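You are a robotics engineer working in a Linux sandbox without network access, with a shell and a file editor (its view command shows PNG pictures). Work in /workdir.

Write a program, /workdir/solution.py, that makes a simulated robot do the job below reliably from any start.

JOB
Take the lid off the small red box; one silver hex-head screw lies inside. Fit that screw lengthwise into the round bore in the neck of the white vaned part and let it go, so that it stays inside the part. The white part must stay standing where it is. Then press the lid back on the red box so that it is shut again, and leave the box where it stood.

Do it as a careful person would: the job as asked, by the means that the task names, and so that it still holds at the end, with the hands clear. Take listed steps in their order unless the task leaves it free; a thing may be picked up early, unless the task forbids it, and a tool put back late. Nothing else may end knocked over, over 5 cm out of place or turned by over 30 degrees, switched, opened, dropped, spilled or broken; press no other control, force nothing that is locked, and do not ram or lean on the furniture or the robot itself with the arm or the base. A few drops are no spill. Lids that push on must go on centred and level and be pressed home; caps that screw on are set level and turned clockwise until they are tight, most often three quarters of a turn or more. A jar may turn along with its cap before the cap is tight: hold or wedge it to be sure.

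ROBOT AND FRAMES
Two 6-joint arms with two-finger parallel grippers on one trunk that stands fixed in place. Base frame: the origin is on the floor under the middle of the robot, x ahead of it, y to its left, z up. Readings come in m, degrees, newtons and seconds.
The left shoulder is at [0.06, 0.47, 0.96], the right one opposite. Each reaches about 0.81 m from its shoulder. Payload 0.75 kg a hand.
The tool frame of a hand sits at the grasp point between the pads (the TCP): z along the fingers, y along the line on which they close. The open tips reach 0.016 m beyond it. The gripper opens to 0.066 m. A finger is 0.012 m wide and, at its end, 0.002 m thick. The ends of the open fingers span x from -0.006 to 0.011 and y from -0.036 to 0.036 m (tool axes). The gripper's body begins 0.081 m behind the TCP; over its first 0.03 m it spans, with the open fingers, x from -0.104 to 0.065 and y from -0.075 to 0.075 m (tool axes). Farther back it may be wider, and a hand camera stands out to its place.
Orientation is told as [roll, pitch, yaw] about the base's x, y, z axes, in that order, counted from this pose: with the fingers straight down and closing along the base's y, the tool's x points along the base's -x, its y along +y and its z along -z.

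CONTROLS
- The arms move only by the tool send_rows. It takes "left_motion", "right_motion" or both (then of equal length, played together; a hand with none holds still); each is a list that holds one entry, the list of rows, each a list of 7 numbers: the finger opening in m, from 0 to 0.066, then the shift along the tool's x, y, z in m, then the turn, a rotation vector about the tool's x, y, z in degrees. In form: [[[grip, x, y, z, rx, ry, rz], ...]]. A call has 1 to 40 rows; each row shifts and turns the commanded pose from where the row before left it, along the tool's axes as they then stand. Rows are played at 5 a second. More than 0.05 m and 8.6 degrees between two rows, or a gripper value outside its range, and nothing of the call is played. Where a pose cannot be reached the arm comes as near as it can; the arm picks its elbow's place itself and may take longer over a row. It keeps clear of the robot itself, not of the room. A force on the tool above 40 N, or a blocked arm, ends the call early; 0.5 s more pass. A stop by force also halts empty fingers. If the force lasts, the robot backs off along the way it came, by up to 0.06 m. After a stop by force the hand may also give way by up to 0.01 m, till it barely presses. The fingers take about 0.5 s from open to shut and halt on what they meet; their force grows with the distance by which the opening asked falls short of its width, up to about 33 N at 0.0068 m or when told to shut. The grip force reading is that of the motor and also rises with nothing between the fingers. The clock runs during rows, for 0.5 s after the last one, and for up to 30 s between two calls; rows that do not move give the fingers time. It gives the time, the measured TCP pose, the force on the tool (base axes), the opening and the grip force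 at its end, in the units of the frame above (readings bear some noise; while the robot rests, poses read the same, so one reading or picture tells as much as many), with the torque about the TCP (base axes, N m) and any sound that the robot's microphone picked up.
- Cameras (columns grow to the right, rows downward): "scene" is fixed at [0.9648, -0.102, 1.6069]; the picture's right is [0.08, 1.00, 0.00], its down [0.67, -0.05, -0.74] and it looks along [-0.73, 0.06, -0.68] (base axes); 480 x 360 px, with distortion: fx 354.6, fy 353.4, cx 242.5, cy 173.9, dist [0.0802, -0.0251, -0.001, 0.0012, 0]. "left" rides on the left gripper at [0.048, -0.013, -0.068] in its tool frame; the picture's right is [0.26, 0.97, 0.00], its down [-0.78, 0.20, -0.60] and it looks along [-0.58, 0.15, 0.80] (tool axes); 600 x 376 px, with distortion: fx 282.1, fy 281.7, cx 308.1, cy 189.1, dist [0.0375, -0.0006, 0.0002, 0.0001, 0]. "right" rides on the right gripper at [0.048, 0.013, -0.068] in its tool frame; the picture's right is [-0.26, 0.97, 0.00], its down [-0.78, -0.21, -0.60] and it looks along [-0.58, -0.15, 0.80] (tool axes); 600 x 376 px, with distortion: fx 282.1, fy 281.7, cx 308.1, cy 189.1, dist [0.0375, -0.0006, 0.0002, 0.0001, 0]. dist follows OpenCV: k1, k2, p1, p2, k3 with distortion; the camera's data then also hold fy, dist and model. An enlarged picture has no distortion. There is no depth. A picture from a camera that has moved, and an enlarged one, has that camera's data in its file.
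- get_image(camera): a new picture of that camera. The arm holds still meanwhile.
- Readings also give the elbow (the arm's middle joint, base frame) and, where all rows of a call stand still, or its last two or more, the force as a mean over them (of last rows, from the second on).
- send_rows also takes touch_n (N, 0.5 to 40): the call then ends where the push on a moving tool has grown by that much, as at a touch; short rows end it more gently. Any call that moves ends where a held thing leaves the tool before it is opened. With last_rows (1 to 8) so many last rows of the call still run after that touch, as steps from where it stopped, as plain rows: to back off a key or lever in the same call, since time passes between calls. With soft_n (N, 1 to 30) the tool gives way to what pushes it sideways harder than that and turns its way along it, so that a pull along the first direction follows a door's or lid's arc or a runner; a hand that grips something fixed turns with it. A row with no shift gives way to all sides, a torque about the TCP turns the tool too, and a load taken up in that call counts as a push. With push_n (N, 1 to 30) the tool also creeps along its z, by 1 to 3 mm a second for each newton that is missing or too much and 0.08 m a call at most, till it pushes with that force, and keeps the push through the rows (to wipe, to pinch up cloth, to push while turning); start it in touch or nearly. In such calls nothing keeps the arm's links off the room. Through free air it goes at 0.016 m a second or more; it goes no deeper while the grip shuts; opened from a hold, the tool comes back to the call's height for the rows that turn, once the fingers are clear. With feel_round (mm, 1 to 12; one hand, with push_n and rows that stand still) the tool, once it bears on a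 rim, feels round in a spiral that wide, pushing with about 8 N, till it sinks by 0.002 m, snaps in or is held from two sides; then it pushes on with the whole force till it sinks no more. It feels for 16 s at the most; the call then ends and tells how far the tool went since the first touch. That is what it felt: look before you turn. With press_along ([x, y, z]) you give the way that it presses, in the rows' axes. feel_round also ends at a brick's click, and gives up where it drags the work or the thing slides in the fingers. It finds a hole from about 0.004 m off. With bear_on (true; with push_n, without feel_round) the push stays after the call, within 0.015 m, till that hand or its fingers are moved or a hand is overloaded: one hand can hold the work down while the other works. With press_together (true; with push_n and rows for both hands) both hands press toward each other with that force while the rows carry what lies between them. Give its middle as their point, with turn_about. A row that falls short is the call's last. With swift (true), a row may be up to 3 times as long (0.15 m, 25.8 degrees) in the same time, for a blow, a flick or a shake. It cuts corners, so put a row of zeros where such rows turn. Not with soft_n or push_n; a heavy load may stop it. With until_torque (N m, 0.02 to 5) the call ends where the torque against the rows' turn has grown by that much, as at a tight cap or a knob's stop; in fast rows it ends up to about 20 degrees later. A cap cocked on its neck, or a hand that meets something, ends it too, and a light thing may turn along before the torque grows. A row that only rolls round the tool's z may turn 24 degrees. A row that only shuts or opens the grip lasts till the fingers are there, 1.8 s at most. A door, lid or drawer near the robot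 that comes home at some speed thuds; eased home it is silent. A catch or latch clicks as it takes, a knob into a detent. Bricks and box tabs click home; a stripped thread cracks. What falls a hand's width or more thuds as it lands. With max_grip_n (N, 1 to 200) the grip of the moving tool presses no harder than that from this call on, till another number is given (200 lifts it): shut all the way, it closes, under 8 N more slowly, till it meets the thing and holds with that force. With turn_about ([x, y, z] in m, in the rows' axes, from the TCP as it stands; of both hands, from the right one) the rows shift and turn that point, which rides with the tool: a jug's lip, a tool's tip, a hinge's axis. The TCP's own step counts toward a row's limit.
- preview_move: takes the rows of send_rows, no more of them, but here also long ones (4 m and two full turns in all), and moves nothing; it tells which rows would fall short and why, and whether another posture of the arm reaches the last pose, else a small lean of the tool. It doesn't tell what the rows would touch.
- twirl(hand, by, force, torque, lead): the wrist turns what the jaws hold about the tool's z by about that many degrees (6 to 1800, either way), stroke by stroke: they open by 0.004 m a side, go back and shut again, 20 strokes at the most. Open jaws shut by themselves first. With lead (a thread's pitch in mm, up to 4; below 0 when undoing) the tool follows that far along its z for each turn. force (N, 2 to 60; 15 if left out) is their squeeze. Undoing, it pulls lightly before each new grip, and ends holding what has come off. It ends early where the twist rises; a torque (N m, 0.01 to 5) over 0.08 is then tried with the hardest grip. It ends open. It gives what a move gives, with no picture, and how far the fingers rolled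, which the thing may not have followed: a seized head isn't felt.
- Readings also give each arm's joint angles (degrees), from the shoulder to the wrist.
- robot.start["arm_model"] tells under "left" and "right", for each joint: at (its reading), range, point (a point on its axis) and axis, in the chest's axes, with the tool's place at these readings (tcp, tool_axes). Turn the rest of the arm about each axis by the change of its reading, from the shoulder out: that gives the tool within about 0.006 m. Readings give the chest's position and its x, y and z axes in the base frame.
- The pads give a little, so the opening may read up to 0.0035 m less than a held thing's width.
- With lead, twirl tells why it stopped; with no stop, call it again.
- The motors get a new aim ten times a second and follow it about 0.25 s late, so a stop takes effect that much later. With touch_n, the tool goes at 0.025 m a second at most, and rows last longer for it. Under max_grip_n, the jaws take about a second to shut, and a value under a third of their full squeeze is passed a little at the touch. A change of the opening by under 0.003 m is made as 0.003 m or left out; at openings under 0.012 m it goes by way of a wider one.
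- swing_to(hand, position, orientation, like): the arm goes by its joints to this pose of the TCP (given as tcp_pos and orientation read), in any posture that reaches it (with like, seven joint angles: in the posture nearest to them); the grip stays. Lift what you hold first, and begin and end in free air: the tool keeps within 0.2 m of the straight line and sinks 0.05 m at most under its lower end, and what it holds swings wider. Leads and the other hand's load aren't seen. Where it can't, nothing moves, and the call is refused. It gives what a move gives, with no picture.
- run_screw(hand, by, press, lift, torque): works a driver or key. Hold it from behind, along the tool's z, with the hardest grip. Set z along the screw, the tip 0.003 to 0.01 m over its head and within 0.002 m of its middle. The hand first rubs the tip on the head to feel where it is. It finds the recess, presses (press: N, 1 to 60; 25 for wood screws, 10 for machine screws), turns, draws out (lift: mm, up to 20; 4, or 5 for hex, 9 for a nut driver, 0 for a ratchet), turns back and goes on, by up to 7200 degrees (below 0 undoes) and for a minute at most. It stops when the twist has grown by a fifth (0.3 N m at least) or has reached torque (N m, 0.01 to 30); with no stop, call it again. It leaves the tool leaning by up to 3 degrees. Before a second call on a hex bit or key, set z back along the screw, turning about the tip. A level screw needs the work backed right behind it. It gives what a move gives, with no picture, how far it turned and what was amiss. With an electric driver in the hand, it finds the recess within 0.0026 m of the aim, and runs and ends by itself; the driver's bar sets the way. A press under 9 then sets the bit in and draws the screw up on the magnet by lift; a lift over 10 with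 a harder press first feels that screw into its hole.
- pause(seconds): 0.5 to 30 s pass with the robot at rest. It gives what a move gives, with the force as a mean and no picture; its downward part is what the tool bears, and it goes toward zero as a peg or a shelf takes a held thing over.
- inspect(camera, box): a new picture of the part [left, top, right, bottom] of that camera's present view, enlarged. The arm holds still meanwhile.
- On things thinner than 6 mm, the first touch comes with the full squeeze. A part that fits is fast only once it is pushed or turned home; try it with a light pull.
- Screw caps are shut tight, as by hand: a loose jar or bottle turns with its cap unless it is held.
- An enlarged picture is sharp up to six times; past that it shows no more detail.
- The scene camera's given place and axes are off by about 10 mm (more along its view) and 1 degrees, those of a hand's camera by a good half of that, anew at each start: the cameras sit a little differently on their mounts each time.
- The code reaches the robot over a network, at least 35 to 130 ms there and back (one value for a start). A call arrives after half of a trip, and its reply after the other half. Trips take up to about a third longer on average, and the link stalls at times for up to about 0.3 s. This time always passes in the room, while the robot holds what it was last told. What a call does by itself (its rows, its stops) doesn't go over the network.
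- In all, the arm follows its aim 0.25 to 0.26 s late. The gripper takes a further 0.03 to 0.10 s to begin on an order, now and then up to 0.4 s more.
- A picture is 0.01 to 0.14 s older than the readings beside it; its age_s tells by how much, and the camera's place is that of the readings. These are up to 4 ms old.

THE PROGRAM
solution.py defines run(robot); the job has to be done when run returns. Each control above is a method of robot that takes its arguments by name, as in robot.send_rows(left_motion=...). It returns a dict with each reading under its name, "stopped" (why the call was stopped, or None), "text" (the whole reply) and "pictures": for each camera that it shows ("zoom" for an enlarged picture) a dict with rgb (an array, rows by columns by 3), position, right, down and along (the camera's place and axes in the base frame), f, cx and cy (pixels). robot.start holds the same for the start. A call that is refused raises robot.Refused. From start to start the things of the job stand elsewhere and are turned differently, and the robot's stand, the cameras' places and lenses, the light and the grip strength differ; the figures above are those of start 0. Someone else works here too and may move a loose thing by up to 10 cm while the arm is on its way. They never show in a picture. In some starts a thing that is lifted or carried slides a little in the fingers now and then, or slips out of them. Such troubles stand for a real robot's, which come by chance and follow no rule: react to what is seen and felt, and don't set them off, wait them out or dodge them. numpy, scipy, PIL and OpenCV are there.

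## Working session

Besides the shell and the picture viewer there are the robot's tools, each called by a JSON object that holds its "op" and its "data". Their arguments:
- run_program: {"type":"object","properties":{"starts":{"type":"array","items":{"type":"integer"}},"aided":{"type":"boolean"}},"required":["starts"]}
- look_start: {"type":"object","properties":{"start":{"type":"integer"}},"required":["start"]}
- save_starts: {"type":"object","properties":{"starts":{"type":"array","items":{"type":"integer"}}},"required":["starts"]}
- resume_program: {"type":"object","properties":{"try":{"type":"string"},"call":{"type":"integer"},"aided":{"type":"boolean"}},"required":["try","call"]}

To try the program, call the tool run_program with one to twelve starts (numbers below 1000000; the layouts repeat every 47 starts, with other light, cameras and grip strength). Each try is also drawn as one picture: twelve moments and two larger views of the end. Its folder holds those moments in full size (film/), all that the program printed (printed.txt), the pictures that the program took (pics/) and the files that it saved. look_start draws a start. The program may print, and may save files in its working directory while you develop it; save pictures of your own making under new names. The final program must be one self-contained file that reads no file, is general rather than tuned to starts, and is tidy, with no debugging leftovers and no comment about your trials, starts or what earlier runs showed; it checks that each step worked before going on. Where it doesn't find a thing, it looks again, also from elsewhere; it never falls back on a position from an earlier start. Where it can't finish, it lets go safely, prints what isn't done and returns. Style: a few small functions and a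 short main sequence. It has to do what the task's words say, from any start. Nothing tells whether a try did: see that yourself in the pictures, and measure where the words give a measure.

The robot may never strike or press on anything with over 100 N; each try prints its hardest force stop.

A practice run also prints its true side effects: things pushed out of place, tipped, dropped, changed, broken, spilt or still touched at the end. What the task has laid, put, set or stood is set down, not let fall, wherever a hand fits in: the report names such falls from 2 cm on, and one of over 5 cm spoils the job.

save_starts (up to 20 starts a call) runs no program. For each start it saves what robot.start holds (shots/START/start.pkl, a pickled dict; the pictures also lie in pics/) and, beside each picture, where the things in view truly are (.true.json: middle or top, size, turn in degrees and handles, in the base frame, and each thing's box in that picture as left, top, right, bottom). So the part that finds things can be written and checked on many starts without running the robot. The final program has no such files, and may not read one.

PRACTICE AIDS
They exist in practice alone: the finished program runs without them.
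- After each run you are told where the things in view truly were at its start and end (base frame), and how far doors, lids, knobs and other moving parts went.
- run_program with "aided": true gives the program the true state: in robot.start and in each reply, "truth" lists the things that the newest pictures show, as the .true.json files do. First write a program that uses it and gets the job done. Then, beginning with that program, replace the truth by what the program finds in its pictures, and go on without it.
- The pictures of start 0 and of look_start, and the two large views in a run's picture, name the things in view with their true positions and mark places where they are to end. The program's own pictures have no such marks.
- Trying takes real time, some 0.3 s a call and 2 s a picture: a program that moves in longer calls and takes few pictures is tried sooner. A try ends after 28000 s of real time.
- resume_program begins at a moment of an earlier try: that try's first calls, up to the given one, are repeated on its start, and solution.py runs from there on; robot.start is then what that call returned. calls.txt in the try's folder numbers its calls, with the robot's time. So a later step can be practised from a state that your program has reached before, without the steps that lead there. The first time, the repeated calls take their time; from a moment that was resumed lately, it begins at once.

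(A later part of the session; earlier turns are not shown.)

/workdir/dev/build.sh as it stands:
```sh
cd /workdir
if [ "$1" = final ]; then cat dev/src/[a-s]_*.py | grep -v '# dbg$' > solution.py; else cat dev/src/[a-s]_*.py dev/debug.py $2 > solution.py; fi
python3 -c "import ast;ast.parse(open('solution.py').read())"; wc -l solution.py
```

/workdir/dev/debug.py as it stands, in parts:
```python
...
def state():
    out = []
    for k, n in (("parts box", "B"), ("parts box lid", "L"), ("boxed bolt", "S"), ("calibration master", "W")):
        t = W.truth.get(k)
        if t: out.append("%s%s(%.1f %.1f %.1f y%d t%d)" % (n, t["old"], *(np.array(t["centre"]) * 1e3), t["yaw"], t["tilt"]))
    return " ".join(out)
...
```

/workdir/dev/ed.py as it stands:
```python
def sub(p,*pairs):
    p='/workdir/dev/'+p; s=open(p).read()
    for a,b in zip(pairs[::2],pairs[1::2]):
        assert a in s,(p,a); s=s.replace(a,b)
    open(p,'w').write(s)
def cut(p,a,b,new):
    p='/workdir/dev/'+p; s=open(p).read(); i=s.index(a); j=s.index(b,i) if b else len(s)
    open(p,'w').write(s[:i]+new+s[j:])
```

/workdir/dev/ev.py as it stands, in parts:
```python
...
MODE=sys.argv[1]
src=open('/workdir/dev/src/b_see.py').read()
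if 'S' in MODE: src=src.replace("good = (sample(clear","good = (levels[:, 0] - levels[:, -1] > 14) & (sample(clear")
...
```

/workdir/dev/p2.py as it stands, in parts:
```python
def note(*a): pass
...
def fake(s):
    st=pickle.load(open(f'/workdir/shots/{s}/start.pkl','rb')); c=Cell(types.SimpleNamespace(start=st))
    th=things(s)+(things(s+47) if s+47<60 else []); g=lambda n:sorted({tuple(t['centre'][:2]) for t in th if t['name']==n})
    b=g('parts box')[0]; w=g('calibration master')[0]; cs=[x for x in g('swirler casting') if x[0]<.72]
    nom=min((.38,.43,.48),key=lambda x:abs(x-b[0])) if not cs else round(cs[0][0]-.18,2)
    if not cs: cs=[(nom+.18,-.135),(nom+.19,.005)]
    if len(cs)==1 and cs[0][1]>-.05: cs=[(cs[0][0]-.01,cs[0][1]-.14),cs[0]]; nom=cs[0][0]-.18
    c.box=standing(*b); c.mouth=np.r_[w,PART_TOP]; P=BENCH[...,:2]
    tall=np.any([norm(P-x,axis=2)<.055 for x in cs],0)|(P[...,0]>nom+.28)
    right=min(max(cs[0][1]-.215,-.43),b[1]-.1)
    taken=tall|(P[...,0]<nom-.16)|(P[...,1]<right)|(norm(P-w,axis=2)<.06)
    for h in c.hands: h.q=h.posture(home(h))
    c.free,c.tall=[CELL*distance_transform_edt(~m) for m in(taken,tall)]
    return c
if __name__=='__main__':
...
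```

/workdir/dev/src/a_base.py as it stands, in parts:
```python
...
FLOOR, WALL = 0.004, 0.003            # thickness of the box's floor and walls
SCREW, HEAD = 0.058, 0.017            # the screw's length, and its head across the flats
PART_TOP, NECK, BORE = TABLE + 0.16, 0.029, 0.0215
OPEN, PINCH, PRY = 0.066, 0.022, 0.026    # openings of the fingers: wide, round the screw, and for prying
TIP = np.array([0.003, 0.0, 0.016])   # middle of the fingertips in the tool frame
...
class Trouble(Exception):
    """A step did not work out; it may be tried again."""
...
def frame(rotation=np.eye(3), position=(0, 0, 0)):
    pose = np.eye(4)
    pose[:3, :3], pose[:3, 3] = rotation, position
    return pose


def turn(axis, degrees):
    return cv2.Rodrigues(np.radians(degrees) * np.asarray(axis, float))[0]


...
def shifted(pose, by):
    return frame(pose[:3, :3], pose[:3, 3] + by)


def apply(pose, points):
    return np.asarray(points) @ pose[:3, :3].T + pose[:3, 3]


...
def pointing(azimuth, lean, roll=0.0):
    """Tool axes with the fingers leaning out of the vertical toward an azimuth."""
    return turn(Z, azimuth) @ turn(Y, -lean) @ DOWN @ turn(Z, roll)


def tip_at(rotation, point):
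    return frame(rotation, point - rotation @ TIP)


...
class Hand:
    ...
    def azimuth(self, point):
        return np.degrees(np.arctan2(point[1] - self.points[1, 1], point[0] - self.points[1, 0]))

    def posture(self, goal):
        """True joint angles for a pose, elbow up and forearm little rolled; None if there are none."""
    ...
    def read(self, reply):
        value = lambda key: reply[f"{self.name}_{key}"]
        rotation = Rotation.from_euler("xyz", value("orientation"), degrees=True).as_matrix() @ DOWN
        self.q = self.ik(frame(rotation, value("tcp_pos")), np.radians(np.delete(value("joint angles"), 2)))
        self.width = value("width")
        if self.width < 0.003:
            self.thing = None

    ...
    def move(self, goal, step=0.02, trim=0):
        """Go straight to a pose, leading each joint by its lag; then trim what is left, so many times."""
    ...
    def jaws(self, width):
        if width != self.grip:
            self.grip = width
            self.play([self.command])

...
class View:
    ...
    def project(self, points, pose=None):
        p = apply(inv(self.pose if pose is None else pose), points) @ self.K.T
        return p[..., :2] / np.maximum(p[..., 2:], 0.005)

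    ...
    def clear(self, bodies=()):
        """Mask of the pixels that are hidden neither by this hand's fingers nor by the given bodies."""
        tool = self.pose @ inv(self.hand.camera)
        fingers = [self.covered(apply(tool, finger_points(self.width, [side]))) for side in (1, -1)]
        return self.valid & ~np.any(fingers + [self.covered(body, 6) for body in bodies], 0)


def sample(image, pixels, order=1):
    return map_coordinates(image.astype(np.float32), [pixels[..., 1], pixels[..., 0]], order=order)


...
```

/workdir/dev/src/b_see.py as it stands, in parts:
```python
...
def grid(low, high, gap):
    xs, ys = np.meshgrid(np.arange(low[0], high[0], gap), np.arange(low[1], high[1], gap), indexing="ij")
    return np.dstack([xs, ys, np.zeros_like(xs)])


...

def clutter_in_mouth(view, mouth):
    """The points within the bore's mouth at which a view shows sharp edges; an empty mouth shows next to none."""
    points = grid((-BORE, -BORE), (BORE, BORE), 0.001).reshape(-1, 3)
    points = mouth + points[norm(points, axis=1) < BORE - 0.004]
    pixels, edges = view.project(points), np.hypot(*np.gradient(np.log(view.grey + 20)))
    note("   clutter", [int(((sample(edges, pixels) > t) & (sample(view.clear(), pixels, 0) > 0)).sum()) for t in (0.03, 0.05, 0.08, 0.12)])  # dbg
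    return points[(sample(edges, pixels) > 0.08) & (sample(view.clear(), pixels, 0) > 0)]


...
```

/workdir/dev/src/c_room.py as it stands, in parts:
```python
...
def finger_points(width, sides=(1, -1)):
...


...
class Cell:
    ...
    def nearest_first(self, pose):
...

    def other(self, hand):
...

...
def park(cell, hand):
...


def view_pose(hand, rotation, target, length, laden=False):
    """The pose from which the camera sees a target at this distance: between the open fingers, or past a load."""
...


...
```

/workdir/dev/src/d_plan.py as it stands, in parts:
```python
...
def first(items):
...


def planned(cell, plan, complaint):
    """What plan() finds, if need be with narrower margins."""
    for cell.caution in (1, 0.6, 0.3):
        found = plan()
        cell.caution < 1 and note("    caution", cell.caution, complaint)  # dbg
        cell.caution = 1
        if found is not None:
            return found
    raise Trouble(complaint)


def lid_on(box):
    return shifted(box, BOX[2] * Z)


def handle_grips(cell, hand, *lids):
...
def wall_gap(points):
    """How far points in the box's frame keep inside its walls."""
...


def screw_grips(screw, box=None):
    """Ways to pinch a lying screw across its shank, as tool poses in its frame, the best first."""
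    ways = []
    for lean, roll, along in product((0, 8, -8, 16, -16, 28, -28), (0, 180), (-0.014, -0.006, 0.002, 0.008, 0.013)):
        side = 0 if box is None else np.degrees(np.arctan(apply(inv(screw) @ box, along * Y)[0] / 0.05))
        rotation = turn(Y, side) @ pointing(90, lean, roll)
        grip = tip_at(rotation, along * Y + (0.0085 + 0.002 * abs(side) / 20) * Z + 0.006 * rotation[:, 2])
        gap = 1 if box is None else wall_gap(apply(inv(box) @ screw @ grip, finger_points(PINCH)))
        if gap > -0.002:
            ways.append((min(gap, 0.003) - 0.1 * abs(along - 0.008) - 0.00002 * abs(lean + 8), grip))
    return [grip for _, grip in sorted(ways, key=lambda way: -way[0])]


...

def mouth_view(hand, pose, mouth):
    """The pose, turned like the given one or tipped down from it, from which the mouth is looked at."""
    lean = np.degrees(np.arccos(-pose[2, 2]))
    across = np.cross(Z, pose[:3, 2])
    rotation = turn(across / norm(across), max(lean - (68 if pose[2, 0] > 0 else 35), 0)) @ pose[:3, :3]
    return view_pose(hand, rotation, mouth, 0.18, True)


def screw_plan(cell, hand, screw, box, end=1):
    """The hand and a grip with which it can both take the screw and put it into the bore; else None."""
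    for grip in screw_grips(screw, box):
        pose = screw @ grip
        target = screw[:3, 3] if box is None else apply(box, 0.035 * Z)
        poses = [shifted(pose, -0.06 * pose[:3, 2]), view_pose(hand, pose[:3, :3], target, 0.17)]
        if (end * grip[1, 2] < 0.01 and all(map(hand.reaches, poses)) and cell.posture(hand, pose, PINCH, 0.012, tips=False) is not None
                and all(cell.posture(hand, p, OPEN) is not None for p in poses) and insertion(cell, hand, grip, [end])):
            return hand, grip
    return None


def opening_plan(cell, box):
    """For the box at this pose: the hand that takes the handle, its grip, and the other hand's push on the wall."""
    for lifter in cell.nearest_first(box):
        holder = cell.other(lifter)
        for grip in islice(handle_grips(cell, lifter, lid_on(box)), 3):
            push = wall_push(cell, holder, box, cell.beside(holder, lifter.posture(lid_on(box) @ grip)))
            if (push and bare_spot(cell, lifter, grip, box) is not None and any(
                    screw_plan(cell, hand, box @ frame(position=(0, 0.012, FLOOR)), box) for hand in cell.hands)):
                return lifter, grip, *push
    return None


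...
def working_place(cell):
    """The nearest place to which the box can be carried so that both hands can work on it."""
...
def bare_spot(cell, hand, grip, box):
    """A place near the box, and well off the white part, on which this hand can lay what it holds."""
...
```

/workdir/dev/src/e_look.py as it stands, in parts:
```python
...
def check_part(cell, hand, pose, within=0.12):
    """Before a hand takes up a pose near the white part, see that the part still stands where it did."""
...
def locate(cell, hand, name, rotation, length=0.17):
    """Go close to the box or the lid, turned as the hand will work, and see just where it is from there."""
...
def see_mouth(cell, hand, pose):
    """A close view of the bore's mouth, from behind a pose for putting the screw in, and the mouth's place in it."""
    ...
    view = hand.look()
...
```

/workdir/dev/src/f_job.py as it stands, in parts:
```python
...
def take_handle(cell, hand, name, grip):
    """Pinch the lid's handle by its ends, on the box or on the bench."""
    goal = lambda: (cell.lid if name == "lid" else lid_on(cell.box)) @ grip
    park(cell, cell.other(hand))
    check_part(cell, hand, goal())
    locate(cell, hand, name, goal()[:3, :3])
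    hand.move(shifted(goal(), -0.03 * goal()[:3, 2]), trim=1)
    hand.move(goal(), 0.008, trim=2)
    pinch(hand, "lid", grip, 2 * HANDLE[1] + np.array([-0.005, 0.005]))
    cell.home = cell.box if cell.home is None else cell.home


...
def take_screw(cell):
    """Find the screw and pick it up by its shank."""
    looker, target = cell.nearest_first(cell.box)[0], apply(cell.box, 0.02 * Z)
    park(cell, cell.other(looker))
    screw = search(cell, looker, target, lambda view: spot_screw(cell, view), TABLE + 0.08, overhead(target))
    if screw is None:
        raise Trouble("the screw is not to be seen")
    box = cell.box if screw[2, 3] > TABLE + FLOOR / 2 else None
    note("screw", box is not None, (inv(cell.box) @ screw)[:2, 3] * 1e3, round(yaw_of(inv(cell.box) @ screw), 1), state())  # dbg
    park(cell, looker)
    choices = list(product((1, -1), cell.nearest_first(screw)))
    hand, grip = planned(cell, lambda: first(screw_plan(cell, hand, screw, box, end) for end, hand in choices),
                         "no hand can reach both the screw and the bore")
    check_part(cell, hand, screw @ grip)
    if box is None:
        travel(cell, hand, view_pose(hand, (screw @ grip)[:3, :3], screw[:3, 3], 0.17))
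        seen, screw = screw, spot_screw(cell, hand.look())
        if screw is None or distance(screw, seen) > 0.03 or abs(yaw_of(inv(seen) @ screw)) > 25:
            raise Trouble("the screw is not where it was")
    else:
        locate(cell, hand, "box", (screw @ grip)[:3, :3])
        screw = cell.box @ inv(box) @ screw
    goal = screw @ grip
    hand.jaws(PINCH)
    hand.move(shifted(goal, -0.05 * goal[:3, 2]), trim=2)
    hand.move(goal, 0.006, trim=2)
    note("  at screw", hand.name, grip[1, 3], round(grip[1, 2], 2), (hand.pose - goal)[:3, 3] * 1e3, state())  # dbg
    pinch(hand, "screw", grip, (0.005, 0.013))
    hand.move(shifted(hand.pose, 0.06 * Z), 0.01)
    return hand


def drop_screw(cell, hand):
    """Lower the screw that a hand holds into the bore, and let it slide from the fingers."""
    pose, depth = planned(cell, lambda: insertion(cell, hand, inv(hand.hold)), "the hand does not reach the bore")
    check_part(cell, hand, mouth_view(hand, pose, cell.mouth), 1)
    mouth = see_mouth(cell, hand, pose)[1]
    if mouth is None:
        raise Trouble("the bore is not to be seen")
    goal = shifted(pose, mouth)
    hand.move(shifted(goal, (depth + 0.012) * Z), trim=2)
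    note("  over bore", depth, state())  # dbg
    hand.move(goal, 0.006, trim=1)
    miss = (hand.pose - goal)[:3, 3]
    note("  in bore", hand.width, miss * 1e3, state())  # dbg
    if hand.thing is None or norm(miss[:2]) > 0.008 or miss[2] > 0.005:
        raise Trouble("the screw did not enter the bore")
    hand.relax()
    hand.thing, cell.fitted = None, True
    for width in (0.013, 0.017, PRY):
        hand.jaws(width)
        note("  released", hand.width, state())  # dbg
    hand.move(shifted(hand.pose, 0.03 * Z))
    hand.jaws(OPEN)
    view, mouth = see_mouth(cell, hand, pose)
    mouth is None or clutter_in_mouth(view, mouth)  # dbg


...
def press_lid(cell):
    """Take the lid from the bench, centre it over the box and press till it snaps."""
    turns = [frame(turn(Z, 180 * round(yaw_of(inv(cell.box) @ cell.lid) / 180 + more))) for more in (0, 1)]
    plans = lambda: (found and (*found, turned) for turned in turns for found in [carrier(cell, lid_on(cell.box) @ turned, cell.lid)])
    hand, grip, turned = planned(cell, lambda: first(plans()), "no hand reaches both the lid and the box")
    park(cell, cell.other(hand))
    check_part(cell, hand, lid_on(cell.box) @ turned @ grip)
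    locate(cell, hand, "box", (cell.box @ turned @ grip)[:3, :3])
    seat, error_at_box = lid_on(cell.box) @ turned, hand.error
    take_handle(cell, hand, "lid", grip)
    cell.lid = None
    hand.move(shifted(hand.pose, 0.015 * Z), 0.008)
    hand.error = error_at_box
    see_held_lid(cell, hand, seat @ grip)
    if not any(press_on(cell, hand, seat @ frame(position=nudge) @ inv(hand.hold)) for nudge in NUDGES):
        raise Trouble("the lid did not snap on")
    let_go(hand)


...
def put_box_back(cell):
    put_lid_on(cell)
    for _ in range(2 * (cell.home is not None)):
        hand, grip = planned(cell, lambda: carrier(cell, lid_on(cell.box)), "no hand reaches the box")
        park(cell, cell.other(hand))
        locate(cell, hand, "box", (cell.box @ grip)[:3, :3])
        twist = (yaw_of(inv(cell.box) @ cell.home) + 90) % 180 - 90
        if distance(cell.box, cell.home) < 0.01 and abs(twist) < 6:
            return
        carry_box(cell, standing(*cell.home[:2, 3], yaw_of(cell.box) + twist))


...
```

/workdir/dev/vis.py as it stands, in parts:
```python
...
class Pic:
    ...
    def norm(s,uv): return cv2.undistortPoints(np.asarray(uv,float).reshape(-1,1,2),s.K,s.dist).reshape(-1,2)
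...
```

```bash
cd /workdir && cat > /tmp/e.py <<'E'
exec(open('/workdir/dev/ed.py').read())
sub('src/a_base.py',
'''OPEN, PINCH, PRY = 0.066, 0.022, 0.026    # openings of the fingers: wide, round the screw, and for prying''',
'''OPEN, NARROW = 0.066, 0.026           # openings of the fingers''')
cut('src/d_plan.py','def planned(','def lid_on','''def planned(cell, plan, complaint):
    """What plan() finds once the empty hands are parked, if need be with narrower margins."""
    for hand in sorted(cell.hands, key=lambda hand: -hand.pose[2, 3]):
        if hand.thing is None:
            park(cell, hand)
    for cell.caution in (1, 0.6, 0.3):
        found = plan()
        cell.caution < 1 and note("    caution", cell.caution, complaint)  # dbg
        cell.caution = 1
        if found is not None:
            return found
    raise Trouble(complaint)


''')
cut('src/d_plan.py','def screw_grips(','def mouth_view','''def opening_for(grip):
    """The opening with which the fingers go round the screw's head or its shank."""
    return NARROW if grip[1, 3] > 0 else 0.02


def screw_grips(screw, box):
    """Ways to pinch a lying screw by its head, or else near its tip, as tool poses in its frame; the best first."""
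    ways = []
    for along, lean, roll in product((0.024, -0.016, -0.008), (0, 8, -8, 16, -16, 24, -24), (0, 180)):
        side = 0 if box is None else np.degrees(np.arctan(apply(inv(screw) @ box, along * Y)[0] / 0.05))
        rotation = turn(Y, side) @ pointing(90, lean, roll)
        grip = tip_at(rotation, along * Y + (0.0085 + 0.002 * abs(side) / 20) * Z + 0.006 * rotation[:, 2])
        gap = 1 if box is None else wall_gap(apply(inv(box) @ screw @ grip, finger_points(opening_for(grip))))
        if gap > -0.003:
            ways.append((min(gap, 0.002) + 0.25 * abs(along) + 0.001 * np.sign(along) - 0.00002 * abs(lean + 8 * np.sign(along)), grip))
    return [grip for _, grip in sorted(ways, key=lambda way: -way[0])]


def insertion(cell, hand, grip):
    """A tool pose, counted from the mouth, that holds the free end of a screw so gripped in the bore, and how deep."""
    at, end = lambda pose: shifted(pose, cell.mouth), np.sign(grip[1, 3])
    for depth, tilt, skew in product((0.028, 0.02, 0.012), (0, 8, 16), (20, -20, 40, -40, 0, 60, -60, 80, -80)):
        upright = frame(turn(X, end * (90 - tilt)), (SCREW / 2 - depth) * Z) @ shifted(grip, -HEAD / 2 * Z)
        heading = np.degrees(np.arctan2(upright[1, 2], upright[0, 2]))
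        pose = frame(turn(Z, hand.azimuth(cell.mouth) + skew - heading)) @ upright
        poses = [at(shifted(pose, (depth + 0.015) * Z)), mouth_view(hand, pose, cell.mouth)]
        if (pose[2, 2] < 0.01 and all(map(hand.reaches, poses)) and cell.posture(hand, at(pose), NARROW, 0.005) is not None
                and all(cell.posture(hand, p, HEAD) is not None for p in poses)):
            return pose, depth
    return None


''')
cut('src/d_plan.py','def screw_plan(','def opening_plan','''def screw_plan(cell, screw, box):
    """A hand and a grip with which it can both take the screw and put it into the bore; else None."""
    for grip, hand in product(screw_grips(screw, box), cell.nearest_first(screw)):
        pose = screw @ grip
        target = screw[:3, 3] if box is None else apply(box, 0.035 * Z)
        poses = [shifted(pose, -0.06 * pose[:3, 2]), view_pose(hand, pose[:3, :3], target, 0.17)]
        if (all(map(hand.reaches, poses)) and cell.posture(hand, pose, NARROW, 0.012, tips=False) is not None
                and all(cell.posture(hand, p, OPEN) is not None for p in poses) and insertion(cell, hand, grip)):
            return hand, grip
    return None


''')
sub('src/d_plan.py','''            if (push and bare_spot(cell, lifter, grip, box) is not None and any(
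                    screw_plan(cell, hand, box @ frame(position=(0, 0.012, FLOOR)), box) for hand in cell.hands)):''',
'''            if (push and bare_spot(cell, lifter, grip, box) is not None
                    and screw_plan(cell, box @ frame(position=(0, 0.012, FLOOR)), box)):''','PRY','NARROW')
sub('src/f_job.py','''    park(cell, cell.other(hand))
    check_part(cell, hand, goal())''','''    check_part(cell, hand, goal())''',
'''    park(cell, looker)
    choices = list(product((1, -1), cell.nearest_first(screw)))
    hand, grip = planned(cell, lambda: first(screw_plan(cell, hand, screw, box, end) for end, hand in choices),
                         "no hand can reach both the screw and the bore")
''','''    hand, grip = planned(cell, lambda: screw_plan(cell, screw, box), "no hand can reach both the screw and the bore")
''',
'hand.jaws(PINCH)','hand.jaws(opening_for(grip))',
'(0.005, 0.013)','(0.005, 0.021)',
'pick it up by its shank','pick it up by one end',
'''    park(cell, cell.other(hand))
    check_part(cell, hand, lid_on(cell.box) @ turned @ grip)''','''    check_part(cell, hand, lid_on(cell.box) @ turned @ grip)''',
'''        park(cell, cell.other(hand))
        locate(cell, hand, "box", (cell.box @ grip)[:3, :3])''','''        locate(cell, hand, "box", (cell.box @ grip)[:3, :3])''',
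'''    hand.thing, cell.fitted = None, True
    for width in (0.013, 0.017, PRY):
        hand.jaws(width)
        note("  released", hand.width, state())  # dbg
    hand.move(shifted(hand.pose, 0.03 * Z))
    hand.jaws(OPEN)
    view, mouth = see_mouth(cell, hand, pose)
    mouth is None or clutter_in_mouth(view, mouth)  # dbg
''','''    for width in (NARROW, 0) * 6:
        if hand.thing:
            hand.jaws(width)
            note("  released", hand.width, state())  # dbg
    if hand.thing:
        raise Trouble("the screw does not leave the fingers")
    hand.move(shifted(hand.pose, 0.03 * Z))
    hand.jaws(OPEN)
    view, mouth = see_mouth(cell, hand, pose)
    if mouth is not None and not mouth_is_clear(view, mouth):
        raise Trouble("the screw has not gone down the bore")
    cell.fitted = True
''','PRY','NARROW')
cut('src/b_see.py','def clutter_in_mouth','CELL = ','''def mouth_is_clear(view, mouth):
    """Whether a view shows next to no sharp edges within the bore's mouth."""
    points = grid((-BORE, -BORE), (BORE, BORE), 0.001).reshape(-1, 3)
    pixels = view.project(mouth + points[norm(points, axis=1) < BORE - 0.004])
    edges = np.hypot(*np.gradient(np.log(view.grey + 20))) * view.clear()
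    note("   clutter", [int((sample(edges, pixels) > t).sum()) for t in (0.03, 0.05, 0.08, 0.12)])  # dbg
    return (sample(edges, pixels) > 0.08).sum() < 50


''')
sub('p2.py','''        for h in c.hands:
            g=screw_plan(c,h,stand@frame(position=(0,.012,FLOOR)),stand)
            if g is not None: g=g[1]; p,d=insertion(c,h,g); print(h.name[0],ang(g),round(g[1,3],3),'ins',ang(p),'up' if p[2,0]>0 else 'down',d,end=' ')''',
'''        for y in (.005,.018):
            g=screw_plan(c,stand@frame(position=(0,y,FLOOR)),stand)
            if g is not None: h,g=g; p,d=insertion(c,h,g); print('|',h.name[0],ang(g),round(g[1,3],3),'ins',ang(p),'up' if p[2,0]>0 else 'down',d,end=' ')
            else: print('| NONE',end=' ')''')
E
python3 /tmp/e.py; grep -n "PINCH\|PRY" dev/src/*.py; bash dev/pall.sh | sed 's/push.*spot/ /'
```

```text
3 [ .48 -.29] [.51 .01] right lean 0 stand [-.06 .06] 0   [ .12 -.06] 0 | r (-90, 8) .022 ins (66, 82) up .028 | r (90, 8) .02 ins (66, 82) up .028 1.8
7 [ .43 -.25] [ .48 -.02] right lean 0 stand [-.03  ] 20   [-.04 .14] 20 | r (-90, 8) .022 ins (67, 82) up .028 | r (90, 8) .02 ins (67, 82) up .028 2.6
25 [ .38 -.24] [ .41 -.03] right lean 0 stand [ .] 40   [ .14 -.04] 10 | r (-90, 8) .022 ins (71, 82) up .028 | r (90, 8) .02 ins (71, 82) up .028 1.1
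33 [ .43 -.23] [ .38 - ] right lean 0 stand [-.06 -.03] 20   [ .12 - ] 20 | r (-90, 8) .022 ins (76, 82) up .028 | r (90, 8) .02 ins (76, 82) up .028 3.6
42 [ .43 -.22] [ .44 -.06] right lean 0 stand [ .] 60   [ .14 -.06] 0 | r (-90, 8) .022 ins (67, 82) up .028 | r (90, 8) .02 ins (67, 82) up .028 2.3
45 [ .43 -.22] [.4 .03] right lean 0 stand [ .] 20   [-.1 -.04] 20 | r (-90, 8) .022 ins (76, 82) up .028 | r (90, 8) .02 ins (76, 82) up .028 .4
22 [ .43 -.21] [.48 .09] right lean 0 stand [ .] 0   [ .12 -.06] 0 | r (-90, 8) .022 ins (73, 82) up .028 | r (90, 8) .02 ins (73, 82) up .028 .4
43 [ .43 -.17] [ .4 -.05] right lean 0 stand [-.06 -.03] 40   [ .14 -.08] 10 | r (-90, 8) .022 ins (71, 82) up .028 | r (90, 8) .02 ins (71, 82) up .028 3.8
19 [ .43 -.17] [.48 .05] right lean 0 stand [ .] 20   [-.1 -.04] 20 | r (-90, 8) .022 ins (71, 82) up .028 | r (90, 8) .02 ins (71, 82) up .028 .4
12 [ .48 -.15] [.44 .03] right lean 0 stand [ .] 60   [-.06 -.1 ] 60 | r (-90, 8) .022 ins (72, 82) up .028 | r (90, 8) .02 ins (72, 82) up .028 2.5
34 [ .43 -.14] [.47 .1 ] right lean 0 stand [ .] 20   [-.1 -.04] 20 | r (-90, 8) .022 ins (75, 82) up .028 | r (90, 8) .02 ins (75, 82) up .028 .5
13 [ .43 -.13] [.5 .14] right lean 0 stand [ .] 0   [ .1 -.14] 0 | r (-90, 8) .022 ins (74, 82) up .028 | r (90, 8) .02 ins (74, 82) up .028 .4
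35 [ .43 -.13] [.51 .08] right lean 0 stand [ .] 0   [- -.16] 0 | r (-90, 8) .022 ins (70, 82) up .028 | r (90, 8) .02 ins (70, 82) up .028 .4
39 [ .38 -.12] [.33 .11] left lean 34 stand [ .] -40   [.14 .24] -70 | r (90, 8) .026 ins (85, 90) down .028 | r (90, 16) .024 ins (85, 90) down .028 2.5
26 [ .43 -.12] [.46 .05] right lean 0 stand [ .] 40   [-.08 -.08] 40 | r (-90, 8) .022 ins (72, 82) up .028 | r (90, 8) .02 ins (72, 82) up .028 .9
1 [ .38 -.11] [.43 .13] right lean 0 stand [ .] 20   [-.1 -.04] 20 | r (-90, 8) .022 ins (78, 82) up .028 | r (90, 8) .02 ins (78, 82) up .028 .6
36 [ .48 -.11] [.47 .15] right lean 0 stand [ .] 20   [-.1 -.04] 20 | r (0, 0) .021 ins (77, 90) up .028 | r (90, 8) .02 ins (77, 82) up .028 .4
11 [ .43 -.1 ] [.38 .12] left lean 34 stand [-.03 .03] 0   [.18 .22] -60 | r (-90, 8) .022 ins (82, 82) up .028 | r (90, 8) .02 ins (82, 82) up .028 4.7
44 [ .38 -.1 ] [.39 .06] left lean 34 stand [ .] -20   [.12 .24] -50 | r (180, 0) .021 ins (79, 90) up .028 | r (90, 8) .02 ins (79, 82) up .028 2.4
8 [ .42 -.1 ] [.5 .15] right lean 0 stand [ .] 0   [- -.16] 0 | r (-90, 8) .022 ins (75, 82) up .028 | r (90, 8) .02 ins (75, 82) up .028 .4
46 [ .41 -.1 ] [.42 .07] left lean 34 stand [ .] -20   [-.12 .08] -80 | r (0, 0) .021 ins (76, 90) up .028 | r (90, 8) .02 ins (76, 82) up .028 3.3
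9 [ .48 -.1 ] [.5 .1] right lean 0 stand [ .] 40   [-.08 -.08] 40 | r (-90, 8) .022 ins (72, 82) up .028 | r (90, 8) .02 ins (72, 82) up .028 .9
20 [ .38 -.1 ] [.38 .1 ] left lean 34 stand [ .] -20   [.2 .24] -50 | r (-90, 8) .022 ins (81, 82) up .028 | r (90, 8) .02 ins (81, 82) up .028 2.1
30 [ .43 -.1 ] [.47 .12] right lean 0 stand [ .] 20   [-.1 -.04] 20 | r (-90, 8) .022 ins (75, 82) up .028 | r (90, 8) .02 ins (75, 82) up .028 .4
15 [ .43 -.09] [.45 .05] left lean 34 stand [ .] -20   [-.1 .04] -20 | r (0, 0) .021 ins (73, 90) up .028 | r (90, 8) .02 ins (73, 82) up .028 1.8
17 [ .43 -.09] [.33 .15] right lean 0 stand [ .] 0   [ .1 -.14] 0 | r (-90, 8) .022 ins (86, 82) up .028 | r (90, 8) .02 ins (86, 82) up .028 .5
32 [ .38 -.09] [.33 .17] left lean 24 stand [ .] -20   [.06 .14] 40 | r (-90, 8) .022 ins (87, 82) up .028 | r (90, 8) .02 ins (87, 82) up .028 2.7
37 [ .43 -.08] [.45 .11] left lean 34 stand [ .] -20   [-.1 .04] -20 | r (0, 0) .021 ins (76, 90) up .028 | r (90, 8) .02 ins (76, 82) up .028 1.3
40 [ .48 -.07] [.4 .18] left lean 34 stand [ .] -20   [-.1 .04] -20 | r (90, 8) .02 ins (82, 82) up .028 | r (90, 16) .018 ins (82, 90) up .02 2.0
4 [ .43 -.06] [.49 .24] right lean 0 stand [-.03  ] 0   [- -.16] 0 | l (-90, 16) -.008 ins (-8, 90) down .012 | l (-90, 16) -.016 ins (-8, 90) down .02 7.6
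16 [ .43 -.06] [.54 .12] right lean 0 stand [ .] 0   [- -.16] 0 | r (0, 0) .021 ins (71, 90) up .028 | r (90, 8) .02 ins (31, 82) up .028 .4
21 [ .41 -.05] [.48 .22] right lean 0 stand [ .] 0   [-.12 - ] 0 | l (-90, 16) -.01 ins (-11, 90) up .012 | l (-90, 16) -.01 ins (-11, 90) up .012 1.4
23 [ .45 -.05] [.47 .23] right lean 0 stand [-.03  ] 0   [- -.16] 0 | l (-90, 16) -.008 ins (-11, 90) down .012 | l (-90, 16) -.016 ins (-11, 90) down .02 9.1
27 [ .55 -.05] [.43 .16] left lean 34 stand [-.03  ] -20   [-.12 - ] -20 | r (90, 8) -.014 ins (80, 74) up .028 | r (90, 16) -.016 ins (80, 74) up .028 2.1
29 [ .43 -.05] [.52 .12] left lean 34 stand [ .] 0   [-.1 .14] 0 | r (90, 8) .02 ins (32, 82) up .028 | r (90, 8) .02 ins (32, 82) up .028 1.6
6 [ .43 -.02] [.47 .12] left lean 24 stand [ .] 0   [-.1 .14] 0 | r (90, 8) .02 ins (76, 82) up .028 | r (90, 8) .02 ins (76, 82) up .028 2.6
14 [ .43 -.02] [.49 .15] left lean 24 stand [ .] 0   [-.1 .14] 0 | l (-90, 8) .022 ins (-16, 82) up .028 | r (90, 16) .018 ins (75, 90) up .02 1.4
24 [ .43 - ] [.42 .24] left lean 12 stand [ .] 0   [.12 .12] 0 | l (-90, 8) .022 ins (7, 82) up .028 | l (-90, 8) -.018 ins (7, 82) down .028 3.0
10 [.37  ] [.46 .15] left lean 0 stand [ .] 0   [-.04 .22] 0 | l (-90, 8) .022 ins (-19, 82) up .028 | r (90, 8) .02 ins (77, 82) up .028 2.6
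31 [.48 .03] [.46 .19] left lean 12 stand [ .] 0   [.1 .24] 0 | NONE | l (-90, 8) -.01 ins (-15, 82) down .02 3.0
28 [.43 .04] [.49 .27] left lean 0 stand [ .] 0   [-.08 .12] -60 | l (-90, 8) .022 ins (-5, 82) up .028 | l (0, 0) -.019 ins (-5, 82) down .028 1.6
41 [.43 .05] [.35 .19] left lean 0 stand [ .] 0   [.1 .14] 0 | l (0, 0) .021 ins (-4, 90) up .028 | l (0, 0) -.013 ins (-4, 74) up .028 1.5
18 [.43 .06] [.42 .2 ] left lean 0 stand [ .] 0   [.1 .22] 0 | l (0, 0) .021 ins (-17, 90) up .028 | l (0, 0) -.019 ins (-17, 82) down .028 2.7
0 [.43 .07] [.37 .33] left lean 0 stand [ .] 0   [.1 .14] 0 | l (-90, 8) .022 ins (35, 82) up .028 | l (90, 8) .02 ins (35, 82) up .028 1.5
38 [.38 .08] [.43 .38] left lean 0 stand [ .] 0   [.12 .06] 0 | l (-90, 8) .022 ins (27, 82) up .028 | l (90, 8) .02 ins (27, 82) up .028 .3
2 [.43 .11] [.47 .25] left lean 0 stand [ .] 0   [-.1 -.14] 0 | l (0, 0) .021 ins (-8, 90) up .028 | l (90, 8) .02 ins (-8, 82) up .028 .4
5 [.43 .12] [.38 .31] left lean 0 stand [ .] 0   [-.1 -.14] 0 | l (-90, 8) .022 ins (33, 82) up .028 | l (90, 8) .02 ins (33, 82) up .028 .4
```

```bash
cd /workdir && cat > /tmp/e.py <<'E'
exec(open('/workdir/dev/ed.py').read())
sub('src/d_plan.py','NARROW if grip[1, 3] > 0 else 0.02','NARROW if grip[1, 3] > 0.016 else 0.02',
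'''    for along, lean, roll in product((0.024, -0.016, -0.008), (0, 8, -8, 16, -16, 24, -24), (0, 180)):''',
'''    for (rank, along), lean, roll in product(enumerate((0.024, -0.016, -0.008, 0.008)), (0, 8, -8, 16, -16, 24, -24), (0, 180)):''',
'''min(gap, 0.002) + 0.25 * abs(along) + 0.001 * np.sign(along) - 0.00002''','''min(gap, 0.002) - 0.003 * rank - 0.00002''',
'by its head, or else near its tip, as','by its head, or else by its shank, as')
E
python3 /tmp/e.py; cat > dev/p3.py <<'E'
exec(open('/workdir/dev/p2.py').read().split("if __name__")[0])
for s in map(int,sys.argv[1:]):
    c=fake(s); t=time.time(); box=c.box; stand=box if opening_plan(c,box) else working_place(c); c.box=stand; out=[]
    for x,y,yaw in ((0,0,0),(0,.006,0),(0,.012,5),(0,.02,0),(0,-.012,180),(0,.005,180),(.012,.012,-10),(-.012,.012,10),(.02,.012,0),(-.02,0,0),(0,0,40)):
        r='--'
        for c.caution in (1,.6,.3):
            g=screw_plan(c,stand@frame(turn(Z,yaw),(x,y,FLOOR)),stand)
            if g: r='%s%d%s'%(g[0].name[0],round(g[1][1,3]*1e3),'' if c.caution==1 else '!'); break
        out.append(r)
    c.caution=1; print(s,*out,round(time.time()-t))
E
export OMP_NUM_THREADS=1 OPENBLAS_NUM_THREADS=1; (timeout 550 python3 dev/p3.py $(seq 0 2 46) > /tmp/p1.txt 2>&1 & timeout 550 python3 dev/p3.py $(seq 1 2 46) > /tmp/p2.txt 2>&1; wait); cat /tmp/p1.txt /tmp/p2.txt
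```

```text
0 l28 l21 l20 l-20 l20 l27 l-14 l-19 l-13 -- l-11 1
2 l21 l21 l20 l18 l20 l28 l-14 l-20 l-13 -- l-11 1
4 l24 l9 l8 -- l-17 l-16 l6 -- l-4 -- -- 5
6 r20 r20 r20 r18 r21 r28 r-14 r-16 r-13 -- r-13 1
8 r22 r21 r20 r18 r20 r22 r-14 r-14 r-13 r-14! r-13 1
10 l28 l21 r20 r18 l20 r22 r-14 r-14 l-13 r-8 r-13 1
12 r28 r21 r20 r18 r20 r28 r-14 r-13 r-13 -- r-13 3
14 l22 r20 r-14 r18 l-14 r22 r-14 r-16 r-13 -- r-13 1
16 r21 r21 r20 r18 r20 r22 r-14 r-14 r-13 r-8! r-13 1
18 l21 l21 l-19 l-19 l20 l27 l-14 l-19 l-19 -- l-11 1
20 r28 r21 r20 r18 r20 r28 r-14 r-14 r-13 r-8 r-13 1
22 r28 r21 r20 r18 r20 r28 r-14 r-14 r-13 r27 r-13 1
24 l22 l22 l-18 l-18 l18 l18 l-18 -- l-13 -- l-10 2
26 r28 r21 r20 r18 r20 r28 r-14 r-14 r-13 -- r-13 1
28 l28 l21 l-13 l-19 l20 l26 l-20 l-18 l-13 -- l-11 1
30 r22 r21 r20 r18 r20 r22 r-14 r-14 r-13 -- r-13 1
32 r28 r21 r20 r18 r20 r28 r-14 r-14 r-13 r-14 r-13 2
34 r28 r21 r20 r18 r20 r28 r-14 r-14 r-13 -- r-13 1
36 r21 r21 r20 r18 r20 r22 r-14 -- r-13 -- r-13 1
38 l28 l21 l20 l18 l20 l28 l-14 l-14 l-13 l21 l-11 1
40 r20 r20 r20 r18 r21 r22 r-14 r-14 r-13 r-8 r-13 1
42 r28 r21 r20 r18 r20 r28 r-14 r-14 r-13 r-13 r-5 2
44 r22 r21 r20 r18 r20 r28 r-14 r-14 r-13 r-13 r-13 1
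46 r21 r21 r20 r18 r20 r28 r-14 r-14 r-13 -- r-13 2
1 r28 r21 r20 r18 r20 r28 r-14 r-14 r-13 r27! r-13 1
3 r28 r21 r20 r18 r20 r28 r-14 r-14 r-13 r27 r-13 2
5 l28 l21 l20 l18 l20 l28 l-14 l-20 l-13 -- l-11 1
7 r28 r21 r20 r-14 r20 r22 r-14 r-14 r-13 r27 r-13 2
9 r28 r21 r20 r18 r20 r28 r-14 -- r-19 -- r-13 1
11 r22 r21 r20 r18 r20 r28 r-14 r-14 r-13 r-14 r-13 2
13 r22 r21 r20 r18 r20 r22 r-14 r-14 r-13 r-8! r-13 1
15 r21 r21 r20 r18 r20 r28 r-14 r-14 r-14 r-13 r-13 1
17 r28 r21 r20 r18 r20 r28 r-14 r-14 r-13 r-8! r-13 1
19 r28 r21 r20 r18 r20 r28 r-14 r-14 r-13 -- r-13 1
21 l24 l-10 l-16 l-10 l-16 l-16 l-10 -- l-18 -- -- 3
23 l24 l9 l8 -- l-17 l-16 l6 -- l-10 -- -- 4
25 r28 r21 r20 r18 r20 r28 r-14 r-14 r-13 r21 r-13 1
27 r18 r-14 r-14 r-16 r-10 r22 r-14 r-16! r-14 -- r-13 2
29 r20 r20 r20 r18 r21 r22 r-14 r-14 r-13 -- r-13 1
31 l22 l6 l-18 l-18 l-14 l-14 l-18 -- l-13 -- l6! 2
33 r28 r21 r20 r-14 r20 r22 r-14 r-14 r-13 r27 r-13 4
35 r28 r21 r20 r18 r20 r28 r-14 r-14 r-13 -- r-13 1
37 r27 r21 r20 r18 r20 r28 r-14 r-14 r-13 r-14 r-13 1
39 r28 r26 r-14 r-14 r20 r22 r-14 r-14 r-13 r27 r-13 2
41 l28 l21 l-13 l-13 l20 l27 l-14 l-19 l-19 -- l-11 1
43 r28 r21 r20 r18 r20 r28 r-14 r-14 r-19 r27 r-13 4
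45 r28 r21 r20 r18 r20 r28 r-14 r-14 r-13 r-14 r-13 1
```

```bash
cd /workdir && cat > /tmp/e.py <<'E'
exec(open('/workdir/dev/ed.py').read())
cut('src/d_plan.py','def screw_grips(','def insertion','''def screw_grips(screw, box):
    """Ways to pinch a lying screw by its head, or else by its shank, as tool poses in its frame; the best first."""
    ways = []
    for (rank, along), lean, roll in product(enumerate((0.024, -0.016, -0.008, 0.008)), (0, 8, -8, 16, -16, 24, -24), (0, 180)):
        centred = 0 if box is None else np.degrees(np.arctan(apply(inv(screw) @ box, along * Y)[0] / 0.05))
        for side in np.linspace(centred, 0, int(abs(centred) / 4) + 1):
            rotation = turn(Y, side) @ pointing(90, lean, roll)
            grip = tip_at(rotation, along * Y + (0.0085 + 0.002 * abs(side) / 20) * Z + 0.006 * rotation[:, 2])
            gap = 1 if box is None else wall_gap(apply(inv(box) @ screw @ grip, finger_points(opening_for(grip))))
            if gap > -0.005:
                ways.append((min(gap, 0.002) - 0.003 * rank - 0.00002 * abs(lean + 8 * np.sign(along)), grip))
    return [grip for _, grip in sorted(ways, key=lambda way: -way[0])]


''')
sub('src/d_plan.py','0.016 else 0.02','0.016 else 0.018')
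E
python3 /tmp/e.py; export OMP_NUM_THREADS=1 OPENBLAS_NUM_THREADS=1; (timeout 550 python3 dev/p3.py $(seq 0 2 46) > /tmp/p1.txt 2>&1 & timeout 550 python3 dev/p3.py $(seq 1 2 46) > /tmp/p2.txt 2>&1; wait); cat /tmp/p1.txt /tmp/p2.txt | grep -e "--\|!"
```

```text
4 l24 l9 l8 l8 l-17 l-16 l-8 -- l-4 -- -- 8
6 r20 r20 r20 r18 r21 r28 r-14 r-16 r-13 r-16! r-18 1
24 l22 l22 l-18 l-18 l18 l18 l-18 l-16 l-13 -- l-16 2
28 l28 l21 l-13 l-19 l20 l26 l-20 l-18 l-13 l8! l-18 1
36 r21 r21 r20 r18 r20 r22 r-14 r-8 r-13 -- r-13 1
9 r28 r21 r20 r18 r20 r28 r-14 r-22 r-13 -- r-18 1
21 l24 l-10 l-16 l-10 l-16 l-16 l-16 l-16 l-18 -- l-16 3
23 l24 l9 l8 l8 l-17 l-16 l-8 -- l-10 -- -- 6
27 r18 r-14 r-14 r-16 r-10 r22 r-14 r-9 r-14 -- r-13 2
31 l22 l6 l-18 l-18 l-14 l-14 l-18 l-16! l-13 -- l-16 2
```

```bash
cd /workdir && cat > /tmp/e.py <<'E'
exec(open('/workdir/dev/ed.py').read())
sub('src/d_plan.py','''                    and screw_plan(cell, box @ frame(position=(0, 0.012, FLOOR)), box)):''',
'''                    and all(screw_plan(cell, box @ frame(position=(x, 0.012, FLOOR)), box) for x in (-0.012, 0.012))):''')
E
python3 /tmp/e.py; export OMP_NUM_THREADS=1 OPENBLAS_NUM_THREADS=1; (timeout 550 python3 dev/p3.py $(seq 0 2 46) > /tmp/p1.txt 2>&1 & timeout 550 python3 dev/p3.py $(seq 1 2 46) > /tmp/p2.txt 2>&1; wait); cat /tmp/p1.txt /tmp/p2.txt | grep -e "--\|!\|rror\|^4 \|^23 "; cat /tmp/p1.txt /tmp/p2.txt | wc -l;  python3 dev/p2.py 4 23 21
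```

```text
4 l24 l8 l-8 l-8 l-17 l-16 l-10 -- -- l9 -- 16
6 r20 r20 r20 r18 r21 r28 r-14 r-16 r-13 r-16! r-18 2
24 l22 l22 l-18 l-18 l18 l18 l-18 l-16 l-13 -- l-16 2
28 l28 l21 l-13 l-19 l20 l26 l-20 l-18 l-13 l8! l-18 1
36 r21 r21 r20 r18 r20 r22 r-14 r-8 r-13 -- r-13 1
9 r28 r21 r20 r18 r20 r28 r-14 r-14 r-13 -- r-18 2
21 l24 l-10 l-16 l-10 l-16 l-16 l-16 l-16 l-18 -- l-16 3
23 l24 l8 l-8 l-8 l-17 l-16 l-10 -- l6 l9 -- 11
27 r18 r-14 r-14 r-16 r-10 r22 r-14 r-9 r-14 -- r-13 2
31 l22 l-10 l-18 l-18 l-14 l-14 l-18 l-10 r-14 -- l-10 7
47
4 [ 0.43 -0.06] [0.49 0.24] right lean 0 stand [0. 0.] 20 push (-90, 70) 90 [ 47.  39. 106. -36. -40. -69.] spot [-0.1  -0.04] 20 | l (-90, 16) 0.024 ins (-8, 74) up 0.028 | l (-90, 16) -0.008 ins (-8, 90) down 0.012 8.7
23 [ 0.45 -0.05] [0.47 0.23] right lean 0 stand [0. 0.] 20 push (-75, 66) 68 [ 50.  37. 108.  -9. -31. -62.] spot [-0.1  -0.04] 20 | l (-90, 16) 0.024 ins (-11, 74) up 0.028 | l (-90, 16) -0.008 ins (-11, 90) down 0.012 7.6
21 [ 0.41 -0.05] [0.48 0.22] right lean 0 stand [0. 0.] 0 push (-75, 66) 68 [ 43.  37. 106. -52. -38.  99.] spot [-0.12 -0.  ] 0 | l (-90, 16) -0.01 ins (-11, 90) up 0.012 | l (-90, 16) -0.01 ins (-11, 90) up 0.012 1.9
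```

```bash
cd /workdir && bash dev/build.sh
```

```text
1458 solution.py
```

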